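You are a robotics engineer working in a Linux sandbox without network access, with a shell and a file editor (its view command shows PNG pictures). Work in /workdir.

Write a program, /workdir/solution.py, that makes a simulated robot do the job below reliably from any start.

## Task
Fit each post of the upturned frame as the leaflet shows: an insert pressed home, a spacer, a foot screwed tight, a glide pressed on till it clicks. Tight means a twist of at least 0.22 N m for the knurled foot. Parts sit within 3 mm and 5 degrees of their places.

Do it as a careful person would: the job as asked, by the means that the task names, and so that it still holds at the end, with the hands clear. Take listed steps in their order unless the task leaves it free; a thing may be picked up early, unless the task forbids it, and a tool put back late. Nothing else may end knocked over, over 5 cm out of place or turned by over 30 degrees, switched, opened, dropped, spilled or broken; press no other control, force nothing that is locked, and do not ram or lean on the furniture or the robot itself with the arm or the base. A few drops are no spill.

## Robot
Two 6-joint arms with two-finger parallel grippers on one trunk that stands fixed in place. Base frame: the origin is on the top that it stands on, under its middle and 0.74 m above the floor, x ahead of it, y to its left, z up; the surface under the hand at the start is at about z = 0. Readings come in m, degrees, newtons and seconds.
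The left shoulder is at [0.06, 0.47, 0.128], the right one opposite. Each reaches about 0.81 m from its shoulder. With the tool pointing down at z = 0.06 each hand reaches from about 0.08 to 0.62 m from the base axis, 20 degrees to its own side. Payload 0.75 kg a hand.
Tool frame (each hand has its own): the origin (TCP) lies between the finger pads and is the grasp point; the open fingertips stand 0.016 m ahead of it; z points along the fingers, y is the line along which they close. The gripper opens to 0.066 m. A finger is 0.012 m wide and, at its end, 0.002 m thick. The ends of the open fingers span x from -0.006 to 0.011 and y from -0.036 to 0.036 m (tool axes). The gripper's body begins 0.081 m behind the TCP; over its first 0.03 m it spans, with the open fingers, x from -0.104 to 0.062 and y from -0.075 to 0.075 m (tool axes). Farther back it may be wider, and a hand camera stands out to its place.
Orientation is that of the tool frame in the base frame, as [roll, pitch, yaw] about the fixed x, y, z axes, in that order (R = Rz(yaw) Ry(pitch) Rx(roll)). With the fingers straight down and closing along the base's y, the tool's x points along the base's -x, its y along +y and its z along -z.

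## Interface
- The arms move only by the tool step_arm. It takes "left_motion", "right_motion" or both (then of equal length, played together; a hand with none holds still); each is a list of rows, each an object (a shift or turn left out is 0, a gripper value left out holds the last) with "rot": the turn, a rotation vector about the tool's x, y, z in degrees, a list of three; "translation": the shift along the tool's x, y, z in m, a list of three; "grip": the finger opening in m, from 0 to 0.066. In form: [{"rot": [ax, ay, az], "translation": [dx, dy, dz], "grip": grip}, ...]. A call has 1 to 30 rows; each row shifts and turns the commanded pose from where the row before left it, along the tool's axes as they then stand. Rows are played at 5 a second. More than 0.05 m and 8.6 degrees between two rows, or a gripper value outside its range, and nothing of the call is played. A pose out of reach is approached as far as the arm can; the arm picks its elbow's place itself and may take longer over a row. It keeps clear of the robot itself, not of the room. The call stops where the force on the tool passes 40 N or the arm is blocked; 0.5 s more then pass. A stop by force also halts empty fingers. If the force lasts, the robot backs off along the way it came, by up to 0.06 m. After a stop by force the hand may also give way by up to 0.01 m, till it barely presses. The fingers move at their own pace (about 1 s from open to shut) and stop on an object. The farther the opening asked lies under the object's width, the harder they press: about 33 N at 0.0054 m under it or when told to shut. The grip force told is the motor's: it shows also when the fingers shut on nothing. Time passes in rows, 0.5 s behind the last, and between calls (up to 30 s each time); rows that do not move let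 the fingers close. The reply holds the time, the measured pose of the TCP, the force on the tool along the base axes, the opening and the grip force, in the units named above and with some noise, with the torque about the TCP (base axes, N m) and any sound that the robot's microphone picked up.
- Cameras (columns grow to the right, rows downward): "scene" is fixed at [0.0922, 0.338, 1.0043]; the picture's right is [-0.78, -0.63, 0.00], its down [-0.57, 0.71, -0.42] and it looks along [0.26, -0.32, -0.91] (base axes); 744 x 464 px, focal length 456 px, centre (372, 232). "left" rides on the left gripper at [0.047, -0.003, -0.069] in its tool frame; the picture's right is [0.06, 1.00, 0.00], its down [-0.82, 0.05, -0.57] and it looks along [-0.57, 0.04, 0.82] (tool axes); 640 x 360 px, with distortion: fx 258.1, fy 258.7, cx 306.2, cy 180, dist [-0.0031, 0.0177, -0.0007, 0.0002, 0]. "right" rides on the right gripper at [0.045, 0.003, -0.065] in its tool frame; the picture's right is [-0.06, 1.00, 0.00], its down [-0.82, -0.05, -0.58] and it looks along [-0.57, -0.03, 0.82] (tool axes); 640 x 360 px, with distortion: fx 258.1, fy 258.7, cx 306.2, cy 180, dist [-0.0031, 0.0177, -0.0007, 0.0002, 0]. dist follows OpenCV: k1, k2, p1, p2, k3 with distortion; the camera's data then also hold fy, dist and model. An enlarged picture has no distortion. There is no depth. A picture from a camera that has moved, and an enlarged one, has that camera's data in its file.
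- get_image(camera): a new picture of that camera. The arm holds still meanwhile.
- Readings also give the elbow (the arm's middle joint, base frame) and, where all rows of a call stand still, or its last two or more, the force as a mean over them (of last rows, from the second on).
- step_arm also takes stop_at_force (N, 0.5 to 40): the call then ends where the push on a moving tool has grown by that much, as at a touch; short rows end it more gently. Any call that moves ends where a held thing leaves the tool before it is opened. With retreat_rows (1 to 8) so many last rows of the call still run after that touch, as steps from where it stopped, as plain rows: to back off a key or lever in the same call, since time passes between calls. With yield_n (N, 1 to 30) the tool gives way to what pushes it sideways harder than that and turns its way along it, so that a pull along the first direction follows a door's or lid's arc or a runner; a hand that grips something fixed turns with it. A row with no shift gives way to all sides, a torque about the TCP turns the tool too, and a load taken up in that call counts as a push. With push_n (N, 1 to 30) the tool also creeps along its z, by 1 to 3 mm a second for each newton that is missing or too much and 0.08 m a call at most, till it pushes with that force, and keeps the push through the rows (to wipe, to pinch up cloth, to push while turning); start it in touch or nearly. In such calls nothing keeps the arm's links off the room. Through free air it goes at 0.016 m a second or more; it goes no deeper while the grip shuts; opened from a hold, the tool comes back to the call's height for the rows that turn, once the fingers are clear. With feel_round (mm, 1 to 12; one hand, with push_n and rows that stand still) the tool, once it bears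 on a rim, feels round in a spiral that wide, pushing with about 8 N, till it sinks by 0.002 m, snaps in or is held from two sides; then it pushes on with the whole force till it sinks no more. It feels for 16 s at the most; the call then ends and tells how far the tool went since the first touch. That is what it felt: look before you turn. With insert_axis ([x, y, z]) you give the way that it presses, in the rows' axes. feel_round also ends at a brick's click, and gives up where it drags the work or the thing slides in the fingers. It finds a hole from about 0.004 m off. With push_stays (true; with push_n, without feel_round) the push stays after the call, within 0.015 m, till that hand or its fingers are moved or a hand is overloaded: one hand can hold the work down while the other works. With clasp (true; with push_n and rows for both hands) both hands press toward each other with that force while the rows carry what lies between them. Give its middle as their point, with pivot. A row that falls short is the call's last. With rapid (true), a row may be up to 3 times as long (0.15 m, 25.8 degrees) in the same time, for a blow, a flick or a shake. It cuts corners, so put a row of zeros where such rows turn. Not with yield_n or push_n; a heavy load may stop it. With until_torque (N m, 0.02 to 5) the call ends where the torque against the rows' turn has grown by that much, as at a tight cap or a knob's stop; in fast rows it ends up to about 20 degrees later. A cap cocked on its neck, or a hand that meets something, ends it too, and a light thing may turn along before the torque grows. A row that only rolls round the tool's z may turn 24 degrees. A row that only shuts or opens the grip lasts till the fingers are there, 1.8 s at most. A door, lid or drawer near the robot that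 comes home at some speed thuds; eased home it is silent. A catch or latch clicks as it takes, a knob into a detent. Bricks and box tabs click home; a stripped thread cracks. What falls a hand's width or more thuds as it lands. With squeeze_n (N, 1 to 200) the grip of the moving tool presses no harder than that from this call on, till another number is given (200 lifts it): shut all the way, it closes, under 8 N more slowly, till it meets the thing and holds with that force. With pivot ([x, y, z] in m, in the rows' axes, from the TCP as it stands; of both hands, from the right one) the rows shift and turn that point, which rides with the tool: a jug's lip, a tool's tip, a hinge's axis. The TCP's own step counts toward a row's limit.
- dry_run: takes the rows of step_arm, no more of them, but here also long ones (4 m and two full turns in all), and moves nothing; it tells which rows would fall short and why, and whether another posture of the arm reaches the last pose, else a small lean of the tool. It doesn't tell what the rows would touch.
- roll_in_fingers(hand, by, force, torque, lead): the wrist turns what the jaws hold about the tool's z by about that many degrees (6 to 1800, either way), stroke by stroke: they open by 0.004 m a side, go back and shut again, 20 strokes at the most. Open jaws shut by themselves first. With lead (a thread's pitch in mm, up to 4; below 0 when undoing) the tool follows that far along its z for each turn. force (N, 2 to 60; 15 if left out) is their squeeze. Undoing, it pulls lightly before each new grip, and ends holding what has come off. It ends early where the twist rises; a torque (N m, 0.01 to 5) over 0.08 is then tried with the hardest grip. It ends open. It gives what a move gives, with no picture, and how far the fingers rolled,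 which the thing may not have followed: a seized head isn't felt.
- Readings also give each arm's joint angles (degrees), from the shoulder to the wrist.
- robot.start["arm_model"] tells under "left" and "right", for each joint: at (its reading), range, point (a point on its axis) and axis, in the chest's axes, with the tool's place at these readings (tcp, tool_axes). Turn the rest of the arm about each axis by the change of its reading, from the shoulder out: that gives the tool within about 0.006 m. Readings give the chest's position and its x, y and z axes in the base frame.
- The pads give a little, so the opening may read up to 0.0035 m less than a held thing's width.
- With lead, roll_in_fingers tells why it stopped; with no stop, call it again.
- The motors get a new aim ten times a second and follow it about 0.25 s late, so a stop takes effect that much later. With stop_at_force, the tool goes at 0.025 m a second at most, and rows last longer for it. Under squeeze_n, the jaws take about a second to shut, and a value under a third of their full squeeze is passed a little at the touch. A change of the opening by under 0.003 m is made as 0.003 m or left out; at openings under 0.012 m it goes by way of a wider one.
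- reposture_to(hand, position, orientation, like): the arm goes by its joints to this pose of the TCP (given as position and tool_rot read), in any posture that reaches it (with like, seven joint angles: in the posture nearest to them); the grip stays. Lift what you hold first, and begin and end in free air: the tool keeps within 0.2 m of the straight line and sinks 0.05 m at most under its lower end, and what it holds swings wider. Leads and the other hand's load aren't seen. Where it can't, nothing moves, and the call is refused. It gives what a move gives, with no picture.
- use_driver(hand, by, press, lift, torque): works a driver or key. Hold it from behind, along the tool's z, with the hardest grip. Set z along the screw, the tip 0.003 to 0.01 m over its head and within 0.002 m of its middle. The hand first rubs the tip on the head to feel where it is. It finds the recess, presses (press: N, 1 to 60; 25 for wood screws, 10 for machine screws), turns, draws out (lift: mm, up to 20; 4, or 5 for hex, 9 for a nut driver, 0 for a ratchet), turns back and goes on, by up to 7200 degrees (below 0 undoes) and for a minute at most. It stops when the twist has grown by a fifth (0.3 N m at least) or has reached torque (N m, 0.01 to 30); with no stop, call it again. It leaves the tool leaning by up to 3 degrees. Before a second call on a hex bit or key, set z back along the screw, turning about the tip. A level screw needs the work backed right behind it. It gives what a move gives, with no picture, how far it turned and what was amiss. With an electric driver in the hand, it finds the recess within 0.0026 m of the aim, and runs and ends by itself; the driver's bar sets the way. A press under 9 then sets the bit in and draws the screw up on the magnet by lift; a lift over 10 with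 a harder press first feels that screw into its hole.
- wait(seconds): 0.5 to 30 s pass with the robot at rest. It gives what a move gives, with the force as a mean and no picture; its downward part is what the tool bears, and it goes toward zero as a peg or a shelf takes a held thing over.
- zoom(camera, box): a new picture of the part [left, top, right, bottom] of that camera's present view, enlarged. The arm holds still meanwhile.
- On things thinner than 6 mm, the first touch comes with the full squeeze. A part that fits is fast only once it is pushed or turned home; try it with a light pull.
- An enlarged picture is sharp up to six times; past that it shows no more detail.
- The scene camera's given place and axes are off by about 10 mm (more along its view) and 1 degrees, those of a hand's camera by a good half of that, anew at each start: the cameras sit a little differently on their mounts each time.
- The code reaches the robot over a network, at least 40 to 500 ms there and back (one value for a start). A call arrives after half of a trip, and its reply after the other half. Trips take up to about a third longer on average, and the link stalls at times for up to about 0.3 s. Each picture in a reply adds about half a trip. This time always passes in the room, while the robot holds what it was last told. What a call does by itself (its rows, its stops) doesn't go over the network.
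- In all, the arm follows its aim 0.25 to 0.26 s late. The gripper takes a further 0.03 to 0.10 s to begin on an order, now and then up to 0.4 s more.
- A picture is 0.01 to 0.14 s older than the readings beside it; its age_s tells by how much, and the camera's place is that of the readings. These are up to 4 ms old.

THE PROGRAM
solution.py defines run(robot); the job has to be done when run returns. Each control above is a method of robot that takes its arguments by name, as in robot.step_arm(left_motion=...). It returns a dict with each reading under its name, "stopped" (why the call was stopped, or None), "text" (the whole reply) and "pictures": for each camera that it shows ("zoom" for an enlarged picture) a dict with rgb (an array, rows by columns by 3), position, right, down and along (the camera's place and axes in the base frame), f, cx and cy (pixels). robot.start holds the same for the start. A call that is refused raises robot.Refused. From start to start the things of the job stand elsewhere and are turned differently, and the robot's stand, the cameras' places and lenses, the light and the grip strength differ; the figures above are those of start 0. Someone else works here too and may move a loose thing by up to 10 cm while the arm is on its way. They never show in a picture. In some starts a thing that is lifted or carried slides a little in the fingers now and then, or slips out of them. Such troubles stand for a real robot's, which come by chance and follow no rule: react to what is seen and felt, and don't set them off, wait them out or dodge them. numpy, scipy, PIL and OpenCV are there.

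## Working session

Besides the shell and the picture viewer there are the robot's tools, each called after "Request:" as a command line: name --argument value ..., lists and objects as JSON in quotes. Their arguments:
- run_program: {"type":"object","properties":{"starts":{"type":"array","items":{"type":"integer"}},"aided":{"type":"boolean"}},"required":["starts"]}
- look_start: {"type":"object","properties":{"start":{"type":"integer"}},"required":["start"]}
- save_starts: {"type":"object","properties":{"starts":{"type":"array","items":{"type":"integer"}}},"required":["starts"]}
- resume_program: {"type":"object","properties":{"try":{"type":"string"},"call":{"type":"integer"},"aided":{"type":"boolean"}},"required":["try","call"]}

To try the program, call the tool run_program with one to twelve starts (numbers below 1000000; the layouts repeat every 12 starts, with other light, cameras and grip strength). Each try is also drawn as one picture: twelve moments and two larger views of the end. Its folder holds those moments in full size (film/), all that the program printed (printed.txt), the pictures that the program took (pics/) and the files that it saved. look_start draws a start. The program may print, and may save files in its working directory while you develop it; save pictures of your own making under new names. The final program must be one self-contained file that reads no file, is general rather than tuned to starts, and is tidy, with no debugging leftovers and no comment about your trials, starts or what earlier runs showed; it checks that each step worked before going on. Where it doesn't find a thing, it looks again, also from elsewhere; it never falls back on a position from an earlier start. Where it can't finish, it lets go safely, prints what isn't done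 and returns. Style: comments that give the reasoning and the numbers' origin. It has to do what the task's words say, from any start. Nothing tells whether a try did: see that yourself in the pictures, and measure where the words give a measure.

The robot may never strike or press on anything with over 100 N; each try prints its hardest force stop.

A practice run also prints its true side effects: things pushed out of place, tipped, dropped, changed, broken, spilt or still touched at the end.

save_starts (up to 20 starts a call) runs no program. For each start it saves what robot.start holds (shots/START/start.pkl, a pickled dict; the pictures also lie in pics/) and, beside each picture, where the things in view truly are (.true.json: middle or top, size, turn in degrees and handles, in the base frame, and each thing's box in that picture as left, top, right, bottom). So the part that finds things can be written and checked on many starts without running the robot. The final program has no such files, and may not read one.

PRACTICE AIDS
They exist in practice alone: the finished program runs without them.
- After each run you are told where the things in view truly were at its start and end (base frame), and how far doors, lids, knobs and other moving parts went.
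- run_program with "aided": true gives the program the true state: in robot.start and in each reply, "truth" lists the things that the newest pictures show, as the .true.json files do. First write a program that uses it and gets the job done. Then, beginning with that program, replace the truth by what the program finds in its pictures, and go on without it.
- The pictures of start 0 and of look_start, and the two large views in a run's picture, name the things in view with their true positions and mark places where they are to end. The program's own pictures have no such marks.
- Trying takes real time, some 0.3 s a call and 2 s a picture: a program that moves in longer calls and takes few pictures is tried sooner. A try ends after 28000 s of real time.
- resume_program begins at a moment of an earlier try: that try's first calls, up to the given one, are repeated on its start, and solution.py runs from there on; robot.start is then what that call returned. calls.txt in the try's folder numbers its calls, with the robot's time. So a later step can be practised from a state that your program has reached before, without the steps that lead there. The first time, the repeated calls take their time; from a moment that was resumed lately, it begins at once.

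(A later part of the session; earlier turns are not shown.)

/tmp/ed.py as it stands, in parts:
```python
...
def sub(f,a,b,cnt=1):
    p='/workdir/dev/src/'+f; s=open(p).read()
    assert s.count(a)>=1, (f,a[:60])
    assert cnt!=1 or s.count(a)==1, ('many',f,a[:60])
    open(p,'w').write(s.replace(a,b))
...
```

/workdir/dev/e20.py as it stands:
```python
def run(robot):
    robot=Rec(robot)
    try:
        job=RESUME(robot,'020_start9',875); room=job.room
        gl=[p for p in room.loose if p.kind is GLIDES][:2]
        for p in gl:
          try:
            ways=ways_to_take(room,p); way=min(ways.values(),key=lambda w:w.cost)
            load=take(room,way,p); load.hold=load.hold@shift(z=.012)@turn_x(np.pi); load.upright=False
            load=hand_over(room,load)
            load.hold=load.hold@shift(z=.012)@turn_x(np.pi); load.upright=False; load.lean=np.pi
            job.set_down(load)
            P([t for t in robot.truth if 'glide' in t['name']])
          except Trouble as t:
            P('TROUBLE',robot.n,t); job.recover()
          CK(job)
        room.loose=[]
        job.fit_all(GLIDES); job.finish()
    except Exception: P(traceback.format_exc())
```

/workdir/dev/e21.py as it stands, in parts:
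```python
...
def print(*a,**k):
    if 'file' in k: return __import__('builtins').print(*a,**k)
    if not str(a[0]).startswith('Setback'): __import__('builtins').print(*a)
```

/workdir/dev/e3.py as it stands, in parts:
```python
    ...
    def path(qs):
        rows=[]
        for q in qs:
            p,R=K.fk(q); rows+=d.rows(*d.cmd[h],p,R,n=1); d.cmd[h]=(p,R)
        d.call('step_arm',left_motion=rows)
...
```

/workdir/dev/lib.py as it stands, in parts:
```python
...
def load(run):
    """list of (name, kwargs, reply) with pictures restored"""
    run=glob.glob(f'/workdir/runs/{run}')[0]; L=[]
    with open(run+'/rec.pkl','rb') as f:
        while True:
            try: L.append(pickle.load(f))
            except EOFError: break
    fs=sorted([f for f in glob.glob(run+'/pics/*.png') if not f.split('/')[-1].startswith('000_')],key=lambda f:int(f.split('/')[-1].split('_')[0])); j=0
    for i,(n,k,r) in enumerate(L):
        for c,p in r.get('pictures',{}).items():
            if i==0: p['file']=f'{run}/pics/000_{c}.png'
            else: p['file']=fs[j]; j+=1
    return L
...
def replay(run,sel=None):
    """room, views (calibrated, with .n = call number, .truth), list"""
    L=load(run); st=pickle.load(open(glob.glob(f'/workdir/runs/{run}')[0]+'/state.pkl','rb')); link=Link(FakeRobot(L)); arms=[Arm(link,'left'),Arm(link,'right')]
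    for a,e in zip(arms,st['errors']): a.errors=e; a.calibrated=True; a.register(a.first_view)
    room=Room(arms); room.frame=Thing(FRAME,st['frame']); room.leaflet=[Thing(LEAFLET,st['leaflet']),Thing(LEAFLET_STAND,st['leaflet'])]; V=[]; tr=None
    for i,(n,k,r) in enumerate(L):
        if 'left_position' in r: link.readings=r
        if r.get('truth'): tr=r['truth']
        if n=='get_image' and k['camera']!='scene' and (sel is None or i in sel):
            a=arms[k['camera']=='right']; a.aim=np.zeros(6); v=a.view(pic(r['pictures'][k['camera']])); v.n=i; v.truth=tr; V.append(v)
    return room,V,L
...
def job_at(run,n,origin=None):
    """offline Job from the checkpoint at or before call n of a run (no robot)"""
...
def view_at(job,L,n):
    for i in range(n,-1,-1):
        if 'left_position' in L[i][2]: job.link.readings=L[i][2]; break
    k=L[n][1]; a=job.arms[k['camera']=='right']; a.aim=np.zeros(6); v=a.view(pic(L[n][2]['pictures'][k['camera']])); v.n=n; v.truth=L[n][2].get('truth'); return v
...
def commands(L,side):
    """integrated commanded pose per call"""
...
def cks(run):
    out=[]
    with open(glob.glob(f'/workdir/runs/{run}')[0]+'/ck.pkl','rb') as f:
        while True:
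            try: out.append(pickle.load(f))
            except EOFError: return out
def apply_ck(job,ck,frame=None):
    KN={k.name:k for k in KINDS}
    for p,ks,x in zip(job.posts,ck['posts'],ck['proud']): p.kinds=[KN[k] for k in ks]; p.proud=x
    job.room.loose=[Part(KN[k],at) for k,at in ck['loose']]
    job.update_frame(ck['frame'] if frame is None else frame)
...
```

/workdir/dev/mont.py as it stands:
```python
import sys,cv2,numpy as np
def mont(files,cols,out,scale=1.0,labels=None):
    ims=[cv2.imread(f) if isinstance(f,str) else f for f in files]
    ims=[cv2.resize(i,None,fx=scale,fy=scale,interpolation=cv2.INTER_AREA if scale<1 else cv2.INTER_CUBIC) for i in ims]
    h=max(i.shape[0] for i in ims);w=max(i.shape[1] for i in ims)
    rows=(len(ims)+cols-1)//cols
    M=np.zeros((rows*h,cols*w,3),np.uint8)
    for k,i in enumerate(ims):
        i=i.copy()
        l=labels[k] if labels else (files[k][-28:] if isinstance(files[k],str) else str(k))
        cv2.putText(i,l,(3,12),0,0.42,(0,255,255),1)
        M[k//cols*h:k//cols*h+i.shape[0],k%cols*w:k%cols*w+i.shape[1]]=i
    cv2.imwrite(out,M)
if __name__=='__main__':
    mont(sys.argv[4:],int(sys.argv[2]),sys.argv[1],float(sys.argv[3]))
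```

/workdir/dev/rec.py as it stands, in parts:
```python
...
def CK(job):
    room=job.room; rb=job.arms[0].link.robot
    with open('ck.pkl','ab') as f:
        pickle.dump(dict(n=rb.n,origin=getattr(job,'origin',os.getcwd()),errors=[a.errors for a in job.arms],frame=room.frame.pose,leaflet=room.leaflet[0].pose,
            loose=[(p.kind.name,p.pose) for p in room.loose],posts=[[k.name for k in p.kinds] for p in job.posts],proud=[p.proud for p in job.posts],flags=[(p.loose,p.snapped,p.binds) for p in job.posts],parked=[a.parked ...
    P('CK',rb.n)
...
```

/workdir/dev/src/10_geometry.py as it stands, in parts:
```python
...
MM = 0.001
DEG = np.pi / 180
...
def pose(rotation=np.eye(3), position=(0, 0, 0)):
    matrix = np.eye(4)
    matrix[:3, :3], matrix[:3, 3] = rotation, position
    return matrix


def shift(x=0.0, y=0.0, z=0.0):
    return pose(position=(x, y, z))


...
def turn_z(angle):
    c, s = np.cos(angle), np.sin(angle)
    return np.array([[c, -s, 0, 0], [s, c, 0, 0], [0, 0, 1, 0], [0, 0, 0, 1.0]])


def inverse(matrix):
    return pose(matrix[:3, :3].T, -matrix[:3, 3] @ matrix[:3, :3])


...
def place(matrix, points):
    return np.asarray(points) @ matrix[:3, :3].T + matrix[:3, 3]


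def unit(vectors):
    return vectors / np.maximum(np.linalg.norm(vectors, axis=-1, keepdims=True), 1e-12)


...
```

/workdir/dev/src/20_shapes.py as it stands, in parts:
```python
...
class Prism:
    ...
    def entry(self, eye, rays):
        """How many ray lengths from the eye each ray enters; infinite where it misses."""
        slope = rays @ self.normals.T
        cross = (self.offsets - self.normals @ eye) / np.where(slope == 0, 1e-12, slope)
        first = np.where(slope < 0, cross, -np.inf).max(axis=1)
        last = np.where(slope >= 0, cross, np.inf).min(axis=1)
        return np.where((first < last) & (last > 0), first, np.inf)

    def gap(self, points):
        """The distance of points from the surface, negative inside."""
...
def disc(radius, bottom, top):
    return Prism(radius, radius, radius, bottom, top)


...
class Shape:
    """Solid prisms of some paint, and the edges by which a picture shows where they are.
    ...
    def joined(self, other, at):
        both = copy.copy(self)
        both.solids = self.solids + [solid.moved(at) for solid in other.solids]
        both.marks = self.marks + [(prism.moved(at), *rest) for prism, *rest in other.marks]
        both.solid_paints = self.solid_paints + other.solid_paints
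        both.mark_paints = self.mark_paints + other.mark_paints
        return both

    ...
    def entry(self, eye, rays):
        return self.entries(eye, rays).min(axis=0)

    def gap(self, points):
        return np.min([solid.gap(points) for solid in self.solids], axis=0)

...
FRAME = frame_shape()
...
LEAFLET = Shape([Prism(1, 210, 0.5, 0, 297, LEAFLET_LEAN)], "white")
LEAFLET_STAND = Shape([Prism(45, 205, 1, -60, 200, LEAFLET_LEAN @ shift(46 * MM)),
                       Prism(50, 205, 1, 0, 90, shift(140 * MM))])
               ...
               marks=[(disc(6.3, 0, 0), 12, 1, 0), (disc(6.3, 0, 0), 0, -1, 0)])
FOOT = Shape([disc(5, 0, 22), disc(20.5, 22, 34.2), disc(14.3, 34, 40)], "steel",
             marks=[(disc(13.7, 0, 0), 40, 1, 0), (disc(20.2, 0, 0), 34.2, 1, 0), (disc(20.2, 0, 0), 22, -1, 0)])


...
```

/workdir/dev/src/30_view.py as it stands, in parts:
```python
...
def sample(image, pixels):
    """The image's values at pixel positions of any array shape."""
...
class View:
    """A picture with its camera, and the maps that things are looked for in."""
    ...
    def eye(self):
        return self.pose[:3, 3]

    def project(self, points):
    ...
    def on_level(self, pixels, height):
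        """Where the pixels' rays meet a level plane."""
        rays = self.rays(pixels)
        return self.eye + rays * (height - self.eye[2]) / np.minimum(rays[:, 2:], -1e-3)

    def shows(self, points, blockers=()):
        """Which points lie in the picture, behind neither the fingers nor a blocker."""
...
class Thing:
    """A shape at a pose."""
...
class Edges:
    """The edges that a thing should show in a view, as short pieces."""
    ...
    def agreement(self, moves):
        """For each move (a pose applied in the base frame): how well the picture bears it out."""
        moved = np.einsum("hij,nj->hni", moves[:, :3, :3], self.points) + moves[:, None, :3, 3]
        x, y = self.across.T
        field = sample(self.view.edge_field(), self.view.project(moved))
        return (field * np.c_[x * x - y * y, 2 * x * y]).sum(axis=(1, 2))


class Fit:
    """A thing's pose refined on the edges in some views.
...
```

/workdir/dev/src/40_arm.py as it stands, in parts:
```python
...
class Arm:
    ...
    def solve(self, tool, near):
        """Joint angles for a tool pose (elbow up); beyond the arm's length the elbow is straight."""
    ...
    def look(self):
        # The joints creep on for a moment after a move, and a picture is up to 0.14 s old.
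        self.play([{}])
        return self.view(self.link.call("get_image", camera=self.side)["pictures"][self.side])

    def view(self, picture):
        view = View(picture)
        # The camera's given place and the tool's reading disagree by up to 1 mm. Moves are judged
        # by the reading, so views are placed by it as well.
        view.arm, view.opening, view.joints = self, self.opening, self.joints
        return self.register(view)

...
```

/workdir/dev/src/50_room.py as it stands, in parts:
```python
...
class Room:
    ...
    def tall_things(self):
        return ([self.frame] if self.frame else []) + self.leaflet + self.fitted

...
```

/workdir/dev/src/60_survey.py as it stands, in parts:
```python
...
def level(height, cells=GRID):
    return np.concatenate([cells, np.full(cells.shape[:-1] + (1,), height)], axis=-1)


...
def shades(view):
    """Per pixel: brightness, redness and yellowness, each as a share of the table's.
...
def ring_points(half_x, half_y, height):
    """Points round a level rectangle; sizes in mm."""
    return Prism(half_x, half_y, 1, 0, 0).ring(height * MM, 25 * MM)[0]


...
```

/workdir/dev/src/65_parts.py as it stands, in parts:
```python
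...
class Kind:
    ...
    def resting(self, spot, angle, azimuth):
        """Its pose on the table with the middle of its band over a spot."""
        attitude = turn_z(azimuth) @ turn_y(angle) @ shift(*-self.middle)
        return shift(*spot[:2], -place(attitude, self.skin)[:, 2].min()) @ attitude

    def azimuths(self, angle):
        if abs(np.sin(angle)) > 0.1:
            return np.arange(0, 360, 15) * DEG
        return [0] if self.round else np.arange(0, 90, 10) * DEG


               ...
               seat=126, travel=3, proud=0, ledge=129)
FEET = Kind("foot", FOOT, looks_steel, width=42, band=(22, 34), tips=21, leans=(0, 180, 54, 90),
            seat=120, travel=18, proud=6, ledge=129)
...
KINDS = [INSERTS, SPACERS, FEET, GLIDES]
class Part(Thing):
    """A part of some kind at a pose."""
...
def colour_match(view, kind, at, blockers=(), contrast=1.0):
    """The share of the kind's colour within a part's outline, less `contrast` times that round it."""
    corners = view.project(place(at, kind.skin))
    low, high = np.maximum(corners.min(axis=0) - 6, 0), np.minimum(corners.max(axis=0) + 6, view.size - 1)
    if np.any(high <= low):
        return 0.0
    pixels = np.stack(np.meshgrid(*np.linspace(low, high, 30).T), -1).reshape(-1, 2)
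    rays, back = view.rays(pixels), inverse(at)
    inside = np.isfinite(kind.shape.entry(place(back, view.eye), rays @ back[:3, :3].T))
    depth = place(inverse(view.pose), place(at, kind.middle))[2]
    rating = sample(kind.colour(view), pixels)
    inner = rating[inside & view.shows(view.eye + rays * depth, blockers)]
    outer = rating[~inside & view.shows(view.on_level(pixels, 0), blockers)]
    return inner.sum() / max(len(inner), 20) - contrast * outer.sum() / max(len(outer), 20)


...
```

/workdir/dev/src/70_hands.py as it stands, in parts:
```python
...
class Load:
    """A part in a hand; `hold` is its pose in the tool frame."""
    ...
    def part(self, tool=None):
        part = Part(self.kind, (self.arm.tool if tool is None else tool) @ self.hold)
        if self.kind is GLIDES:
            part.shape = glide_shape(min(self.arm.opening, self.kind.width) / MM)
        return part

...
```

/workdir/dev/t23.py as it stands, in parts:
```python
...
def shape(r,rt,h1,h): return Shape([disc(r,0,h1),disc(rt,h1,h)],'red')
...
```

```bash
cd /workdir; cat > /tmp/w/f7.py <<'E'
exec(open('/workdir/dev/lib.py').read())
L=load('023_start1'); job=job_at('023_start1',1295); arm=job.arms[1]; C=commands(L,'right')
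for n in (1295,1604,1726):
    for m in (n-4,n-3,n-2,n-1,n):
        if 'right_position' in L[m][2]:
            job.link.readings=L[m][2]; print(m,L[m][0],len(L[m][1].get('right_motion',[])),(arm.joints/DEG).round(1),L[m][2]['right_joint angles'][3],(arm.solve(C[m],arm.joints)/DEG).round(1) if m in C and m<1300 else '')
print(arm.limits/DEG)
E
python /tmp/w/f7.py | cut -c1-300; grep -B6 "TROUBLE 1295" runs/023_start1/out.txt | cut -c1-150;  grep -B4 "TROUBLE 1604" runs/023_start1/out.txt | cut -c1-150
```

```text
1291 step_arm 3 [58.9 53.3 39.1  1.4 87.4  0.8] 50.2 [58.  49.6 41.7  1.4 84.6 -0.2]
1292 step_arm 5 [ 65.2  65.7  13.    2.  101.6   7.6] 24.1 [64.6 61.4 20.4  1.9 96.7  6.8]
1293 step_arm 1 [ 65.2  65.7  12.8   2.  101.7   7.6] 24.0 [64.6 61.4 20.4  1.9 96.7  6.8]
1295 step_arm 5 [ 65.5  69.1   5.3   2.2 106.    8.2] 16.4 [58.7 59.8 22.3  1.7 96.3  0.7]
1600 step_arm 3 [59.1 53.6 37.6  1.3 88.3  1. ] 48.8 
1601 step_arm 4 [ 65.5  66.5  10.8   1.9 102.9   7.5] 21.4 
1602 step_arm 1 [ 65.5  67.1   9.7   1.9 103.5   7.5] 20.9 
1604 step_arm 10 [ 65.9  65.9   3.    2.4 106.7   9.5] 14.4 
1722 step_arm 3 [59.  53.4 37.9  1.9 88.4  0.7] 49.2 
1723 step_arm 4 [ 65.6  65.5  13.3   1.7 101.1   7.8] 24.4 
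1724 step_arm 1 [ 65.6  65.6  13.1   1.7 101.2   7.8] 24.4 
1726 step_arm 5 [ 65.9  68.3   7.3   1.8 104.3   8.6] 17.8 
[[-175.      175.    ]
 [ -75.       81.2213]
 [  -9.2246  166.7754]
 [-175.      175.    ]
 [-104.995   126.005 ]
 [-175.      175.    ]]
 choose [[51]] [80]
 take 1284 foot right [336.   0.  28.] 0 1 22 1.79 [-0.5 -0.2  0.4] 0.7
   cdt 3 [-1.5 -0.4 -1.1] 9.2
  gripped 0.0404 32.9
  load 1294 0.82 215 [ 0.3 -0.1 -0.9  0.2  0.9  0. ]
  spot [335.  -0.] 0 0.0
TROUBLE 1295 the right hand was sent where it cannot go
   cdt 4 [-1.6  0.4  1.5] 7.5
  gripped 0.0404 32.8
  load 1603 0.76 209 [ 0.1 -0.1  2.5 -1.6  0.9  0. ]
  spot [335.  -0.] 0 0.0
TROUBLE 1604 the right hand was sent where it cannot go
```

```bash
cd /workdir
cp -r dev/src dev/src_bak4
cat > /tmp/w/g1.py <<'E'
exec(open('/workdir/dev/lib.py').read())
rng=np.random.default_rng(0); D=[]
for run in ['023_start0','023_start1','023_start4','023_start5','023_start6','023_start7','020_start2','020_start10','020_start11','020_start9']:
    L=load(run); job=job_at(run,70); CK=cks(run); items=[]
    for n,(nm,k,r) in enumerate(L):
        if nm!='get_image' or not r.get('truth') or n<20: continue
        fr=[t for t in r['truth'] if 'frame' in t['name']]
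        if fr and not items: 
            f=fr[0]; F=shift(*f['centre'][:2])@turn_z(f['yaw']*DEG)
            if F[:3,0]@job.room.frame.pose[:3,0]<0: F=F@turn_z(np.pi)
            G=job.room.frame.pose@inverse(F); items.append(None)
        if not items: continue
        for t in r['truth']:
            if 'foot' in t['name'] and t['centre'][2]<.03:
                c=place(G,t['centre']); d=np.linalg.norm(c-r['pictures'][k['camera']]['position'])
                if d<.45: items.append((n,c,t.get('tilt'),d))
    items=items[1:]; groups={}
    for it in items: groups.setdefault((0 if it[2]<20 else 54 if it[2]<70 else 94 if it[2]<130 else 180,it[3]<.21),[]).append(it)
    for key,g in groups.items():
        got=0
        for i in rng.permutation(len(g)):
            n,c,tilt,d=g[i]; v=view_at(job,L,n); apply_ck(job,[x for x in CK if x['n']<=max(n,CK[0]['n'])][-1]); bl=job.room.tall_things()
            if v.shows(place(shift(*c),np.array([[x,y,0] for x in(-.02,0,.02) for y in(-.02,0,.02)])),bl).mean()<.85: continue
            v.arm=None; v.truth=None; D.append(dict(run=run,n=n,c=c,cls=key[0],near=key[1],d=d,view=v.__dict__,bl=[(b.shape,b.pose) for b in bl])); got+=1
            if got>={0:3,54:5,94:9,180:3}[key[0]]: break
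    print(run,len(D),flush=True)
for d in D: d['bl']=[(0 if s is FRAME else 1 if s is LEAFLET else 2 if s is LEAFLET_STAND else 3+[k.shape for k in KINDS].index(s),p) for s,p in d['bl']]
pickle.dump(D,open('/tmp/w/feet.pkl','wb'))
import collections; print(collections.Counter((d['cls'],d['near']) for d in D))
E
time python /tmp/w/g1.py
```

```text
023_start0 21Traceback (most recent call last):
  File "/tmp/w/g1.py", line 4, in <module>
    L=load(run); job=job_at(run,70); CK=cks(run); items=[]
                     ~~~~~~^^^^^^^^
  File "<string>", line 80, in job_at
TypeError: 'NoneType' object is not subscriptable

real	0m2.785s
user	0m2.864s
sys	0m0.092s
```

```bash
cd /workdir; sed -i 's/job=job_at(run,70); CK=cks(run)/CK=cks(run); job=job_at(run,CK[0]["n"])/' /tmp/w/g1.py; time python /tmp/w/g1.py | tail -2
cat > /tmp/w/g2.py <<'E'
exec(open('/workdir/dev/lib.py').read())
SH=[FRAME,LEAFLET,LEAFLET_STAND]+[k.shape for k in KINDS]
def dataset():
    D=pickle.load(open('/tmp/w/feet.pkl','rb'))
    for d in D:
        v=View.__new__(View); v.__dict__.update(d['view']); d['view']=v; d['bl']=[Thing(SH[i],p) for i,p in d['bl']]
    return D
def all_fits(views,kind,spot,blockers,radius=14*MM):
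    step = 1.5 * np.linalg.norm(views[0].eye - spot) / views[0].focal[0]
    steps = np.arange(-radius, radius + step / 2, step)
    moves = np.array([shift(x, y) for x in steps for y in steps]); out=[]
    for angle in kind.leans:
        guesses = []
        for azimuth in kind.azimuths(angle):
            guess = Part(kind, kind.resting(spot*[1,1,0], angle, azimuth))
            edges = [Edges(view, guess, blockers) for view in views]
            scores = sum(each.agreement(moves) for each in edges) / (sum(len(each.points) for each in edges) + 10)
            guesses.append((scores.max(), moves[scores.argmax()] @ guess.pose))
        for _, at in sorted(guesses, key=lambda guess: -guess[0])[:3]:
            spread = np.r_[5 * MM, 5 * MM, 3 * MM, 3 * DEG, 3 * DEG, 10 * DEG]
            fit = Fit(views, Part(kind, at), spread, shift(*place(at, kind.middle)), blockers)
            out.append((round(angle/DEG),fit.pose,fit.quality,fit.count))
    return out
if __name__=='__main__':
    D=dataset(); R=[all_fits([d['view']],FEET,d['c'],d['bl']) for d in D]; pickle.dump(R,open('/tmp/w/feet_fits.pkl','wb'))
E
time python /tmp/w/g2.py
```

```text
020_start9 156
Counter({(0, np.False_): 30, (0, np.True_): 29, (54, np.False_): 29, (54, np.True_): 26, (180, np.False_): 14, (180, np.True_): 10, (94, np.False_): 9, (94, np.True_): 9})
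real	0m15.143s
user	0m14.222s
sys	0m0.593s

real	2m17.001s
user	2m16.704s
sys	0m1.419s
```

```bash
cd /workdir; cat > /tmp/w/g3.py <<'E'
__name__='x'; exec(open('/tmp/w/g2.py').read())
D=dataset(); R=pickle.load(open('/tmp/w/feet_fits.pkl','rb'))
def feats(view,kind,at,blockers):
    corners = view.project(place(at, kind.skin))
    low, high = np.maximum(corners.min(axis=0) - 6, 0), np.minimum(corners.max(axis=0) + 6, view.size - 1)
    pixels = np.stack(np.meshgrid(*np.linspace(low, high, 30).T), -1).reshape(-1, 2)
    rays, back = view.rays(pixels), inverse(at)
    ent = kind.shape.entry(place(back, view.eye), rays @ back[:3, :3].T); inside=np.isfinite(ent)
    depth = place(inverse(view.pose), place(at, kind.middle))[2]
    rating = sample(kind.colour(view), pixels)
    ins=inside & view.shows(view.eye + rays * depth, blockers)
    outer = rating[~inside & view.shows(view.on_level(pixels, 0), blockers)]
    hits=view.eye+rays[ins]*ent[ins,None]; part=Part(kind,at)
    nrm=unit(np.stack([part.gap(hits+a)-part.gap(hits-a) for a in np.eye(3)*.3*MM],1)+1e-12)
    r=unit(rays[ins]); up=(r-2*(r*nrm).sum(1,keepdims=True)*nrm)[:,2]
    stud=place(back,hits)[:,2]<21.5*MM
    return rating[ins],up,stud,outer
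F=[[feats(d['view'],FEET,f[1],d['bl']) for f in r] for d,r in zip(D,R)]
pickle.dump(F,open('/tmp/w/feet_feats.pkl','wb'))
# rating vs reflection height on the right fits
acc=[]
for d,r,f in zip(D,R,F):
    c=[(x[2],i) for i,x in enumerate(r) if abs(x[0]-d['cls'])<6 and np.linalg.norm(place(x[1],np.array([0,0,.02]))-d['c'])<.006]
    if c: i=max(c)[1]; acc.append(np.c_[f[i][0],f[i][1],f[i][2]])
print(len(acc),len(D)); A=np.vstack(acc)
for lo in np.arange(-1,1,.2):
    m=(A[:,1]>=lo)&(A[:,1]<lo+.2); print(round(lo,1),m.sum(),A[m&(A[:,2]==0),0].mean().round(2),A[m&(A[:,2]==1),0].mean().round(2))
E
time python /tmp/w/g3.py
```

```text
149 156
-1.0 5829 0.22 0.62
-0.8 4720 0.32 0.72
-0.6 3126 0.38 0.32
-0.4 3913 0.36 0.42
-0.2 4503 0.73 0.4
-0.0 3375 0.84 0.51
0.2 2408 0.9 0.59
0.4 2806 0.94 0.61
0.6 8174 0.97 0.77
0.8 20381 0.99 0.84
real	0m20.559s
user	0m20.254s
sys	0m0.309s
```

```bash
cd /workdir; cat > /tmp/w/g4.py <<'E'
import pickle,numpy as np,collections
D=pickle.load(open('/tmp/w/feet.pkl','rb')); R=pickle.load(open('/tmp/w/feet_fits.pkl','rb')); F=pickle.load(open('/tmp/w/feet_feats.pkl','rb'))
def m(x): return x.sum()/max(len(x),20)
def mk(thr,wd,con,stud=True):
    def f(q,ft):
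        r,up,st,o=ft; b=(up>thr)|(st&stud)
        return q+m(r[b])-wd*r[~b].sum()/max(len(r),20)-con*m(o)
    return f
V={'old.2':lambda q,ft:q+m(ft[0])-.2*m(ft[3]),'old1':lambda q,ft:q+m(ft[0])-m(ft[3])}
for thr in(-.2,0):
  for wd in(0,.5,1):
    for con in(.2,1): V[f'{thr},{wd},{con}']=mk(thr,wd,con)
for name,f in V.items():
    bad=collections.Counter(); sc=collections.defaultdict(list); mg=[]
    for d,r,ft in zip(D,R,F):
        s=np.array([f(x[2],y) for x,y in zip(r,ft)]); ok=np.array([abs(x[0]-d['cls'])<6 for x in r]); 
        if not ok[s.argmax()]: bad[d['cls'],'n' if d['near'] else 'f',r[s.argmax()][0]]+=1
        sc[d['cls']].append(s[ok].max()); 
        if d['near']: mg.append(s[ok].max()-s[~ok].max())
    print(name,sum(bad.values()),{k:np.percentile(v,[5,50]).round(2).tolist() for k,v in sorted(sc.items())},np.percentile(mg,[5,15]).round(2),{k:v for k,v in bad.items()} if name in('old.2','-0.2,0.5,1','-0.2,0.5,0.2') else '')
E
python /tmp/w/g4.py
```

```text
old.2 15 {0: [1.14, 1.62], 54: [0.96, 1.31], 94: [1.21, 1.32], 180: [1.55, 1.64]} [0.01 0.18] {(0, 'f', 180): 4, (54, 'f', 90): 4, (54, 'f', 180): 2, (94, 'n', 54): 2, (0, 'n', 90): 2, (0, 'f', 90): 1}
old1 11 {0: [0.84, 1.59], 54: [0.75, 1.3], 94: [1.19, 1.31], 180: [1.54, 1.64]} [0.01 0.22] 
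-0.2,0,0.2 10 {0: [1.4, 1.79], 54: [0.93, 1.54], 94: [1.35, 1.55], 180: [1.65, 1.82]} [0.2  0.27] 
-0.2,0,1 8 {0: [1.1, 1.77], 54: [0.67, 1.53], 94: [1.34, 1.54], 180: [1.63, 1.8]} [0.23 0.31] 
-0.2,0.5,0.2 12 {0: [1.33, 1.74], 54: [0.79, 1.45], 94: [1.29, 1.48], 180: [1.64, 1.81]} [0.2  0.28] {(54, 'f', 90): 4, (54, 'f', 180): 3, (0, 'f', 180): 3, (0, 'n', 90): 2}
-0.2,0.5,1 9 {0: [1.03, 1.72], 54: [0.58, 1.45], 94: [1.28, 1.47], 180: [1.62, 1.79]} [0.24 0.34] {(54, 'f', 90): 4, (0, 'f', 180): 2, (0, 'n', 90): 2, (54, 'f', 180): 1}
-0.2,1,0.2 14 {0: [1.27, 1.71], 54: [0.64, 1.38], 94: [1.23, 1.43], 180: [1.63, 1.8]} [0.19 0.29] 
-0.2,1,1 11 {0: [0.97, 1.68], 54: [0.51, 1.36], 94: [1.21, 1.41], 180: [1.61, 1.78]} [0.2  0.35] 
0,0,0.2 9 {0: [1.4, 1.79], 54: [0.87, 1.57], 94: [1.35, 1.54], 180: [1.65, 1.82]} [0.18 0.27] 
0,0,1 7 {0: [1.1, 1.77], 54: [0.65, 1.56], 94: [1.34, 1.53], 180: [1.63, 1.8]} [0.21 0.32] 
0,0.5,0.2 12 {0: [1.33, 1.74], 54: [0.69, 1.43], 94: [1.27, 1.47], 180: [1.64, 1.81]} [0.12 0.28] 
0,0.5,1 8 {0: [1.04, 1.72], 54: [0.5, 1.42], 94: [1.26, 1.46], 180: [1.62, 1.79]} [0.15 0.34] 
0,1,0.2 19 {0: [1.27, 1.7], 54: [0.55, 1.32], 94: [1.19, 1.39], 180: [1.63, 1.8]} [0.04 0.26] 
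0,1,1 16 {0: [0.97, 1.68], 54: [0.32, 1.32], 94: [1.18, 1.38], 180: [1.61, 1.78]} [0.04 0.3 ] 
```

```bash
cd /workdir; cat > /tmp/w/p5a.py <<'E'
import sys; sys.path.insert(0,'/workdir/dev'); from ed import *
sub('20_shapes','''FOOT = Shape([disc(5, 0, 22), disc(20.5, 22, 34.2), disc(14.3, 34, 40)], "steel",
             marks=[(disc(13.7, 0, 0), 40, 1, 0), (disc(20.2, 0, 0), 34.2, 1, 0), (disc(20.2, 0, 0), 22, -1, 0)])
''','''FOOT = Shape([disc(20.5, 22, 34.2), disc(14.3, 34, 40)], "steel",
             marks=[(disc(13.7, 0, 0), 40, 1, 0), (disc(20.2, 0, 0), 34.2, 1, 0), (disc(20.2, 0, 0), 22, -1, 0)]
             ).joined(Shape([disc(5, 0, 22)], "thread"), np.eye(4))
''')
sub('65_parts','leans=(0, 180, 54, 90)','leans=(0, 180, 54, 94)')
sub('65_parts','''    inside = np.isfinite(kind.shape.entry(place(back, view.eye), rays @ back[:3, :3].T))
    depth = place(inverse(view.pose), place(at, kind.middle))[2]
    rating = sample(kind.colour(view), pixels)
    inner = rating[inside & view.shows(view.eye + rays * depth, blockers)]
    outer = rating[~inside & view.shows(view.on_level(pixels, 0), blockers)]
    return inner.sum() / max(len(inner), 20) - contrast * outer.sum() / max(len(outer), 20)
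''','''    depths = kind.shape.entry(place(back, view.eye), rays @ back[:3, :3].T)
    inside, rating = np.isfinite(depths), sample(kind.colour(view), pixels)
    outer = rating[~inside & view.shows(view.on_level(pixels, 0), blockers)]
    hits, rays = view.eye + rays[inside] * depths[inside, None], unit(rays[inside])
    telling = view.shows(hits, blockers)
    if kind is FEET:
        # Where the polished steel mirrors the table, it has the table's colour.
        gap = Thing(FOOT, at).gap
        normals = unit(np.transpose([gap(hits + step) - gap(hits - step) for step in np.eye(3) * 0.3 * MM]))
        telling &= rays[:, 2] - 2 * (rays * normals).sum(axis=1) * normals[:, 2] > -0.1
    inner = rating[inside][telling]
    return inner.sum() / max(len(inner), 20) - contrast * outer.sum() / max(len(outer), 20)
''')
E
cat dev/ed.py; grep -n -A4 "def unit" dev/src/10_geometry.py; python /tmp/w/p5a.py
cat > /tmp/w/g5.py <<'E'
__name__='x'; exec(open('/tmp/w/g2.py').read())
import collections,sys
D=dataset(); out=[]
for d in D[int(sys.argv[1])::2]:
    r=all_fits([d['view']],FEET,d['c'],d['bl'])
    out.append((d['run'],d['n'],d['cls'],d['near'],d['c'],[(x[0],x[2],x[3],colour_match(d['view'],FEET,x[1],d['bl'],0),colour_match(d['view'],FEET,x[1],d['bl'],1),x[1]) for x in r]))
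pickle.dump(out,open(f'/tmp/w/ff{sys.argv[1]}.pkl','wb'))
E
export OMP_NUM_THREADS=1; time (python /tmp/w/g5.py 0 & python /tmp/w/g5.py 1; wait)
cat > /tmp/w/g6.py <<'E'
import pickle,numpy as np,collections
O=pickle.load(open('/tmp/w/ff0.pkl','rb'))+pickle.load(open('/tmp/w/ff1.pkl','rb'))
for con in (.2,1):
    sc=collections.defaultdict(list); mg=[]; bad=[]
    for run,n,cls,near,c,r in O:
        s=np.array([x[1]+x[3]-con*(x[3]-x[4]) for x in r]); ok=np.array([abs(x[0]-cls)<6 for x in r])
        if not ok[s.argmax()]: bad.append((run,n,cls,'n' if near else 'f',r[s.argmax()][0],float(s.max().round(2)),float(s[ok].max().round(2))))
        sc[cls].append(s[ok].max())
        if near: mg.append(s[ok].max()-s[~ok].max())
    print(con,{k:np.percentile(v,[5,50]).round(2).tolist() for k,v in sorted(sc.items())},np.percentile(mg,[5,15]).round(2)); print(bad)
E
python /tmp/w/g6.py
```

```text
import sys
def sub(f,a,b,cnt=1):
    p='/workdir/dev/src/'+f; s=open(p).read()
    assert s.count(a)>=1, (f,a[:60])
    assert cnt!=1 or s.count(a)==1, ('many',f,a[:60])
    open(p,'w').write(s.replace(a,b))
def cut(f,a,b,new):
    p='/workdir/dev/src/'+f; s=open(p).read(); i=s.index(a); j=s.index(b,i) if b else len(s)
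    open(p,'w').write(s[:i]+new+s[j:])
73:def unit(vectors):
74-    return vectors / np.maximum(np.linalg.norm(vectors, axis=-1, keepdims=True), 1e-12)
75-
76-
77-def wrap(angle, period=2 * np.pi):
0.2 {0: [1.14, 1.62], 54: [0.96, 1.31], 94: [1.21, 1.32], 180: [1.55, 1.64]} [0.01 0.18]
[('023_start1', 1499, 0, 'f', 180, 1.7, 1.59), ('023_start5', 97, 0, 'f', 180, 1.73, 1.66), ('023_start5', 1150, 94, 'n', 54, 1.3, 1.26), ('023_start6', 498, 0, 'f', 180, 1.54, 1.53), ('023_start6', 983, 0, 'n', 90, 0.04, 0.02), ('023_start6', 358, 54, 'f', 90, 0.38, 0.25), ('023_start7', 1293, 54, 'f', 180, 0.94, 0.93), ('023_start7', 1350, 54, 'f', 90, 1.06, 0.97), ('023_start0', 437, 0, 'f', 180, 1.72, 1.7), ('023_start0', 885, 54, 'f', 90, 0.91, 0.71), ('023_start5', 972, 54, 'f', 180, 1.01, 1.01), ('023_start5', 1138, 94, 'n', 54, 1.3, 1.16), ('023_start6', 1013, 0, 'n', 90, 0.05, 0.02), ('023_start6', 1836, 54, 'f', 90, 1.25, 1.22), ('020_start9', 49, 0, 'f', 90, 1.58, 1.57)]
1 {0: [0.84, 1.59], 54: [0.75, 1.3], 94: [1.19, 1.31], 180: [1.54, 1.64]} [0.01 0.22]
[('023_start1', 1499, 0, 'f', 180, 1.59, 1.55), ('023_start5', 97, 0, 'f', 180, 1.67, 1.63), ('023_start5', 1150, 94, 'n', 54, 1.27, 1.24), ('023_start6', 983, 0, 'n', 90, 0.04, 0.02), ('023_start6', 358, 54, 'f', 90, 0.36, 0.22), ('023_start7', 1293, 54, 'f', 180, 0.92, 0.89), ('023_start7', 1350, 54, 'f', 90, 1.04, 0.97), ('023_start0', 885, 54, 'f', 90, 0.86, 0.66), ('023_start5', 1138, 94, 'n', 54, 1.27, 1.15), ('023_start6', 1013, 0, 'n', 90, 0.05, 0.02), ('023_start6', 1836, 54, 'f', 90, 1.25, 1.21)]Traceback (most recent call last):
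  File "/tmp/w/p5a.py", line 2, in <module>
    sub('20_shapes','''FOOT = Shape([disc(5, 0, 22), disc(20.5, 22, 34.2), disc(14.3, 34, 40)], "steel",
    ~~~^^^^^^^^^^^^^^^^^^^^^^^^^^^^^^^^^^^^^^^^^^^^^^^^^^^^^^^^^^^^^^^^^^^^^^^^^^^^^^^^^^^^^^^^^^^^^^^^^
                 marks=[(disc(13.7, 0, 0), 40, 1, 0), (disc(20.2, 0, 0), 34.2, 1, 0), (disc(20.2, 0, 0), 22, -1, 0)])
                 ^^^^^^^^^^^^^^^^^^^^^^^^^^^^^^^^^^^^^^^^^^^^^^^^^^^^^^^^^^^^^^^^^^^^^^^^^^^^^^^^^^^^^^^^^^^^^^^^^^^^
    ...<2 lines>...
                 ).joined(Shape([disc(5, 0, 22)], "thread"), np.eye(4))
                 ^^^^^^^^^^^^^^^^^^^^^^^^^^^^^^^^^^^^^^^^^^^^^^^^^^^^^^
    ''')
    ^^^^
  File "/workdir/dev/ed.py", line 3, in sub
    p='/workdir/dev/src/'+f; s=open(p).read()
                               ~~~~^^^
FileNotFoundError: [Errno 2] No such file or directory: '/workdir/dev/src/20_shapes'

real	1m33.398s
user	3m2.447s
sys	0m1.826s
```

```bash
cd /workdir; sed -i "s#p='/workdir/dev/src/'+f;#p='/workdir/dev/src/'+f.replace('.py','')+'.py';#" dev/ed.py; python /tmp/w/p5a.py; export OMP_NUM_THREADS=1; (python /tmp/w/g5.py 0 & python /tmp/w/g5.py 1; wait); python /tmp/w/g6.py
```

```text
0.2 {0: [1.48, 1.82], 54: [0.91, 1.6], 94: [1.37, 1.68], 180: [1.58, 1.73]} [0.17 0.33]
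[('023_start5', 917, 54, 'f', 94, 1.08, 0.94), ('023_start6', 983, 0, 'n', 94, 0.06, 0.02), ('023_start6', 358, 54, 'f', 0, 0.3, 0.24), ('023_start7', 1293, 54, 'f', 180, 1.02, 0.97), ('023_start7', 1350, 54, 'f', 94, 1.24, 0.84), ('023_start0', 885, 54, 'f', 94, 1.03, 0.64), ('023_start5', 972, 54, 'f', 0, 1.09, 1.01), ('023_start6', 1013, 0, 'n', 54, 0.06, 0.02)]
1 {0: [1.18, 1.78], 54: [0.72, 1.59], 94: [1.36, 1.67], 180: [1.56, 1.72]} [0.19 0.34]
[('023_start5', 917, 54, 'f', 0, 0.6, 0.56), ('023_start6', 983, 0, 'n', 94, 0.06, 0.02), ('023_start6', 358, 54, 'f', 0, 0.29, 0.21), ('023_start7', 1293, 54, 'f', 180, 1.01, 0.94), ('023_start7', 1350, 54, 'f', 94, 1.21, 0.82), ('023_start0', 885, 54, 'f', 94, 0.98, 0.58), ('023_start6', 1013, 0, 'n', 54, 0.06, 0.02)]
```

```bash
cd /workdir; cat > /tmp/w/b1.py <<'E'
exec(open('/workdir/dev/lib.py').read())
ims=[]
for run,c in (('023_start4',(.31,-.06)),('023_start6',(.30,-.09)),('023_start0',(.29,-.21)),('020_start3',(.28,-.15))):
    CK=cks(run); job=job_at(run,CK[0]['n']); c=np.array([*c,.022])
    V=sorted([v for v in job.survey.views if v.shows(c+ring_points(65,65,0),[job.room.frame]).mean()>.8],key=lambda v:np.linalg.norm(v.eye-c))
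    print(run,len(V),len(job.survey.views)); row=[]
    for v in (V+V+V)[:3]:
        xs=c[0]-np.arange(-.1,.1,.0005); ys=c[1]-np.arange(-.1,.1,.0005)
        G=level(.022,np.stack(np.meshgrid(xs,ys,indexing='ij'),-1)); row.append(sample(v.rgb,v.project(G))[:,:,::-1].copy())
        sh=shades(v); print('  ',np.median(sample(sh,v.project(c+ring_points(15,15,0))),0).round(2))
    ims.append(np.vstack(row))
cv2.imwrite('/tmp/w/a.png',np.hstack(ims))
E
python /tmp/w/b1.py
```

```text
023_start4 1 14
   [1.1  1.09 1.13]
   [1.1  1.09 1.13]
   [1.1  1.09 1.13]
023_start6 0 14Traceback (most recent call last):
  File "/tmp/w/b1.py", line 11, in <module>
    ims.append(np.vstack(row))
               ~~~~~~~~~^^^^^
    return _nx.concatenate(arrs, 0, dtype=dtype, casting=casting)
           ~~~~~~~~~~~~~~~^^^^^^^^^^^^^^^^^^^^^^^^^^^^^^^^^^^^^^^
ValueError: need at least one array to concatenate
```

View /tmp/w/a.png

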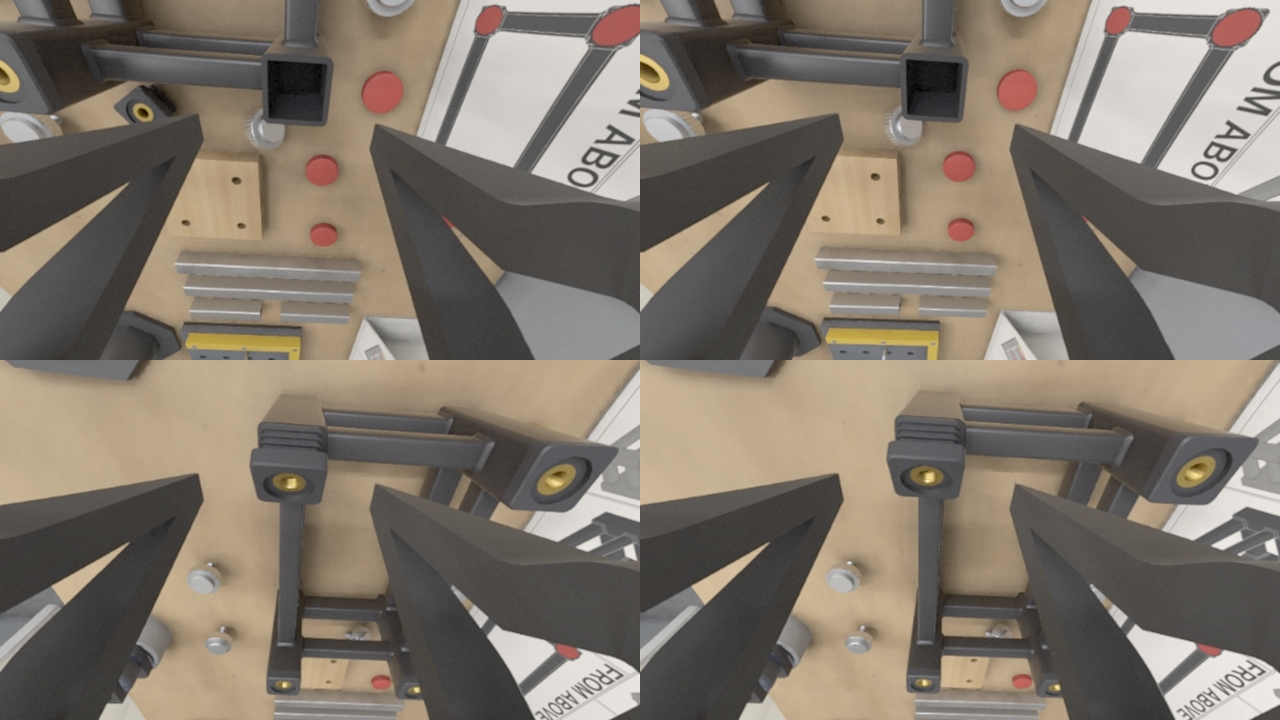

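```bash
cd /workdir; sed -i 's/V=sorted(\[v for v in job.survey.views if .*$/V=sorted(job.survey.views,key=lambda v:np.linalg.norm(v.eye-c)-v.shows(c+ring_points(65,65,0),[job.room.frame]).mean())/' /tmp/w/b1.py; python /tmp/w/b1.py
```

```text
023_start4 14 14
   [1.1  1.09 1.13]
   [1.13 1.09 1.08]
   [1.22 1.05 1.06]
023_start6 14 14
   [1.03 1.   1.04]
   [1.1  1.15 1.18]
   [1.15 1.04 1.09]
023_start0 15 15
   [1.08 1.09 1.13]
   [1.13 1.06 1.06]
   [1.08 1.13 1.13]
020_start3 15 15
   [1.08 1.14 1.15]
   [1.11 1.14 1.15]
   [1.21 1.12 1.1 ]
```

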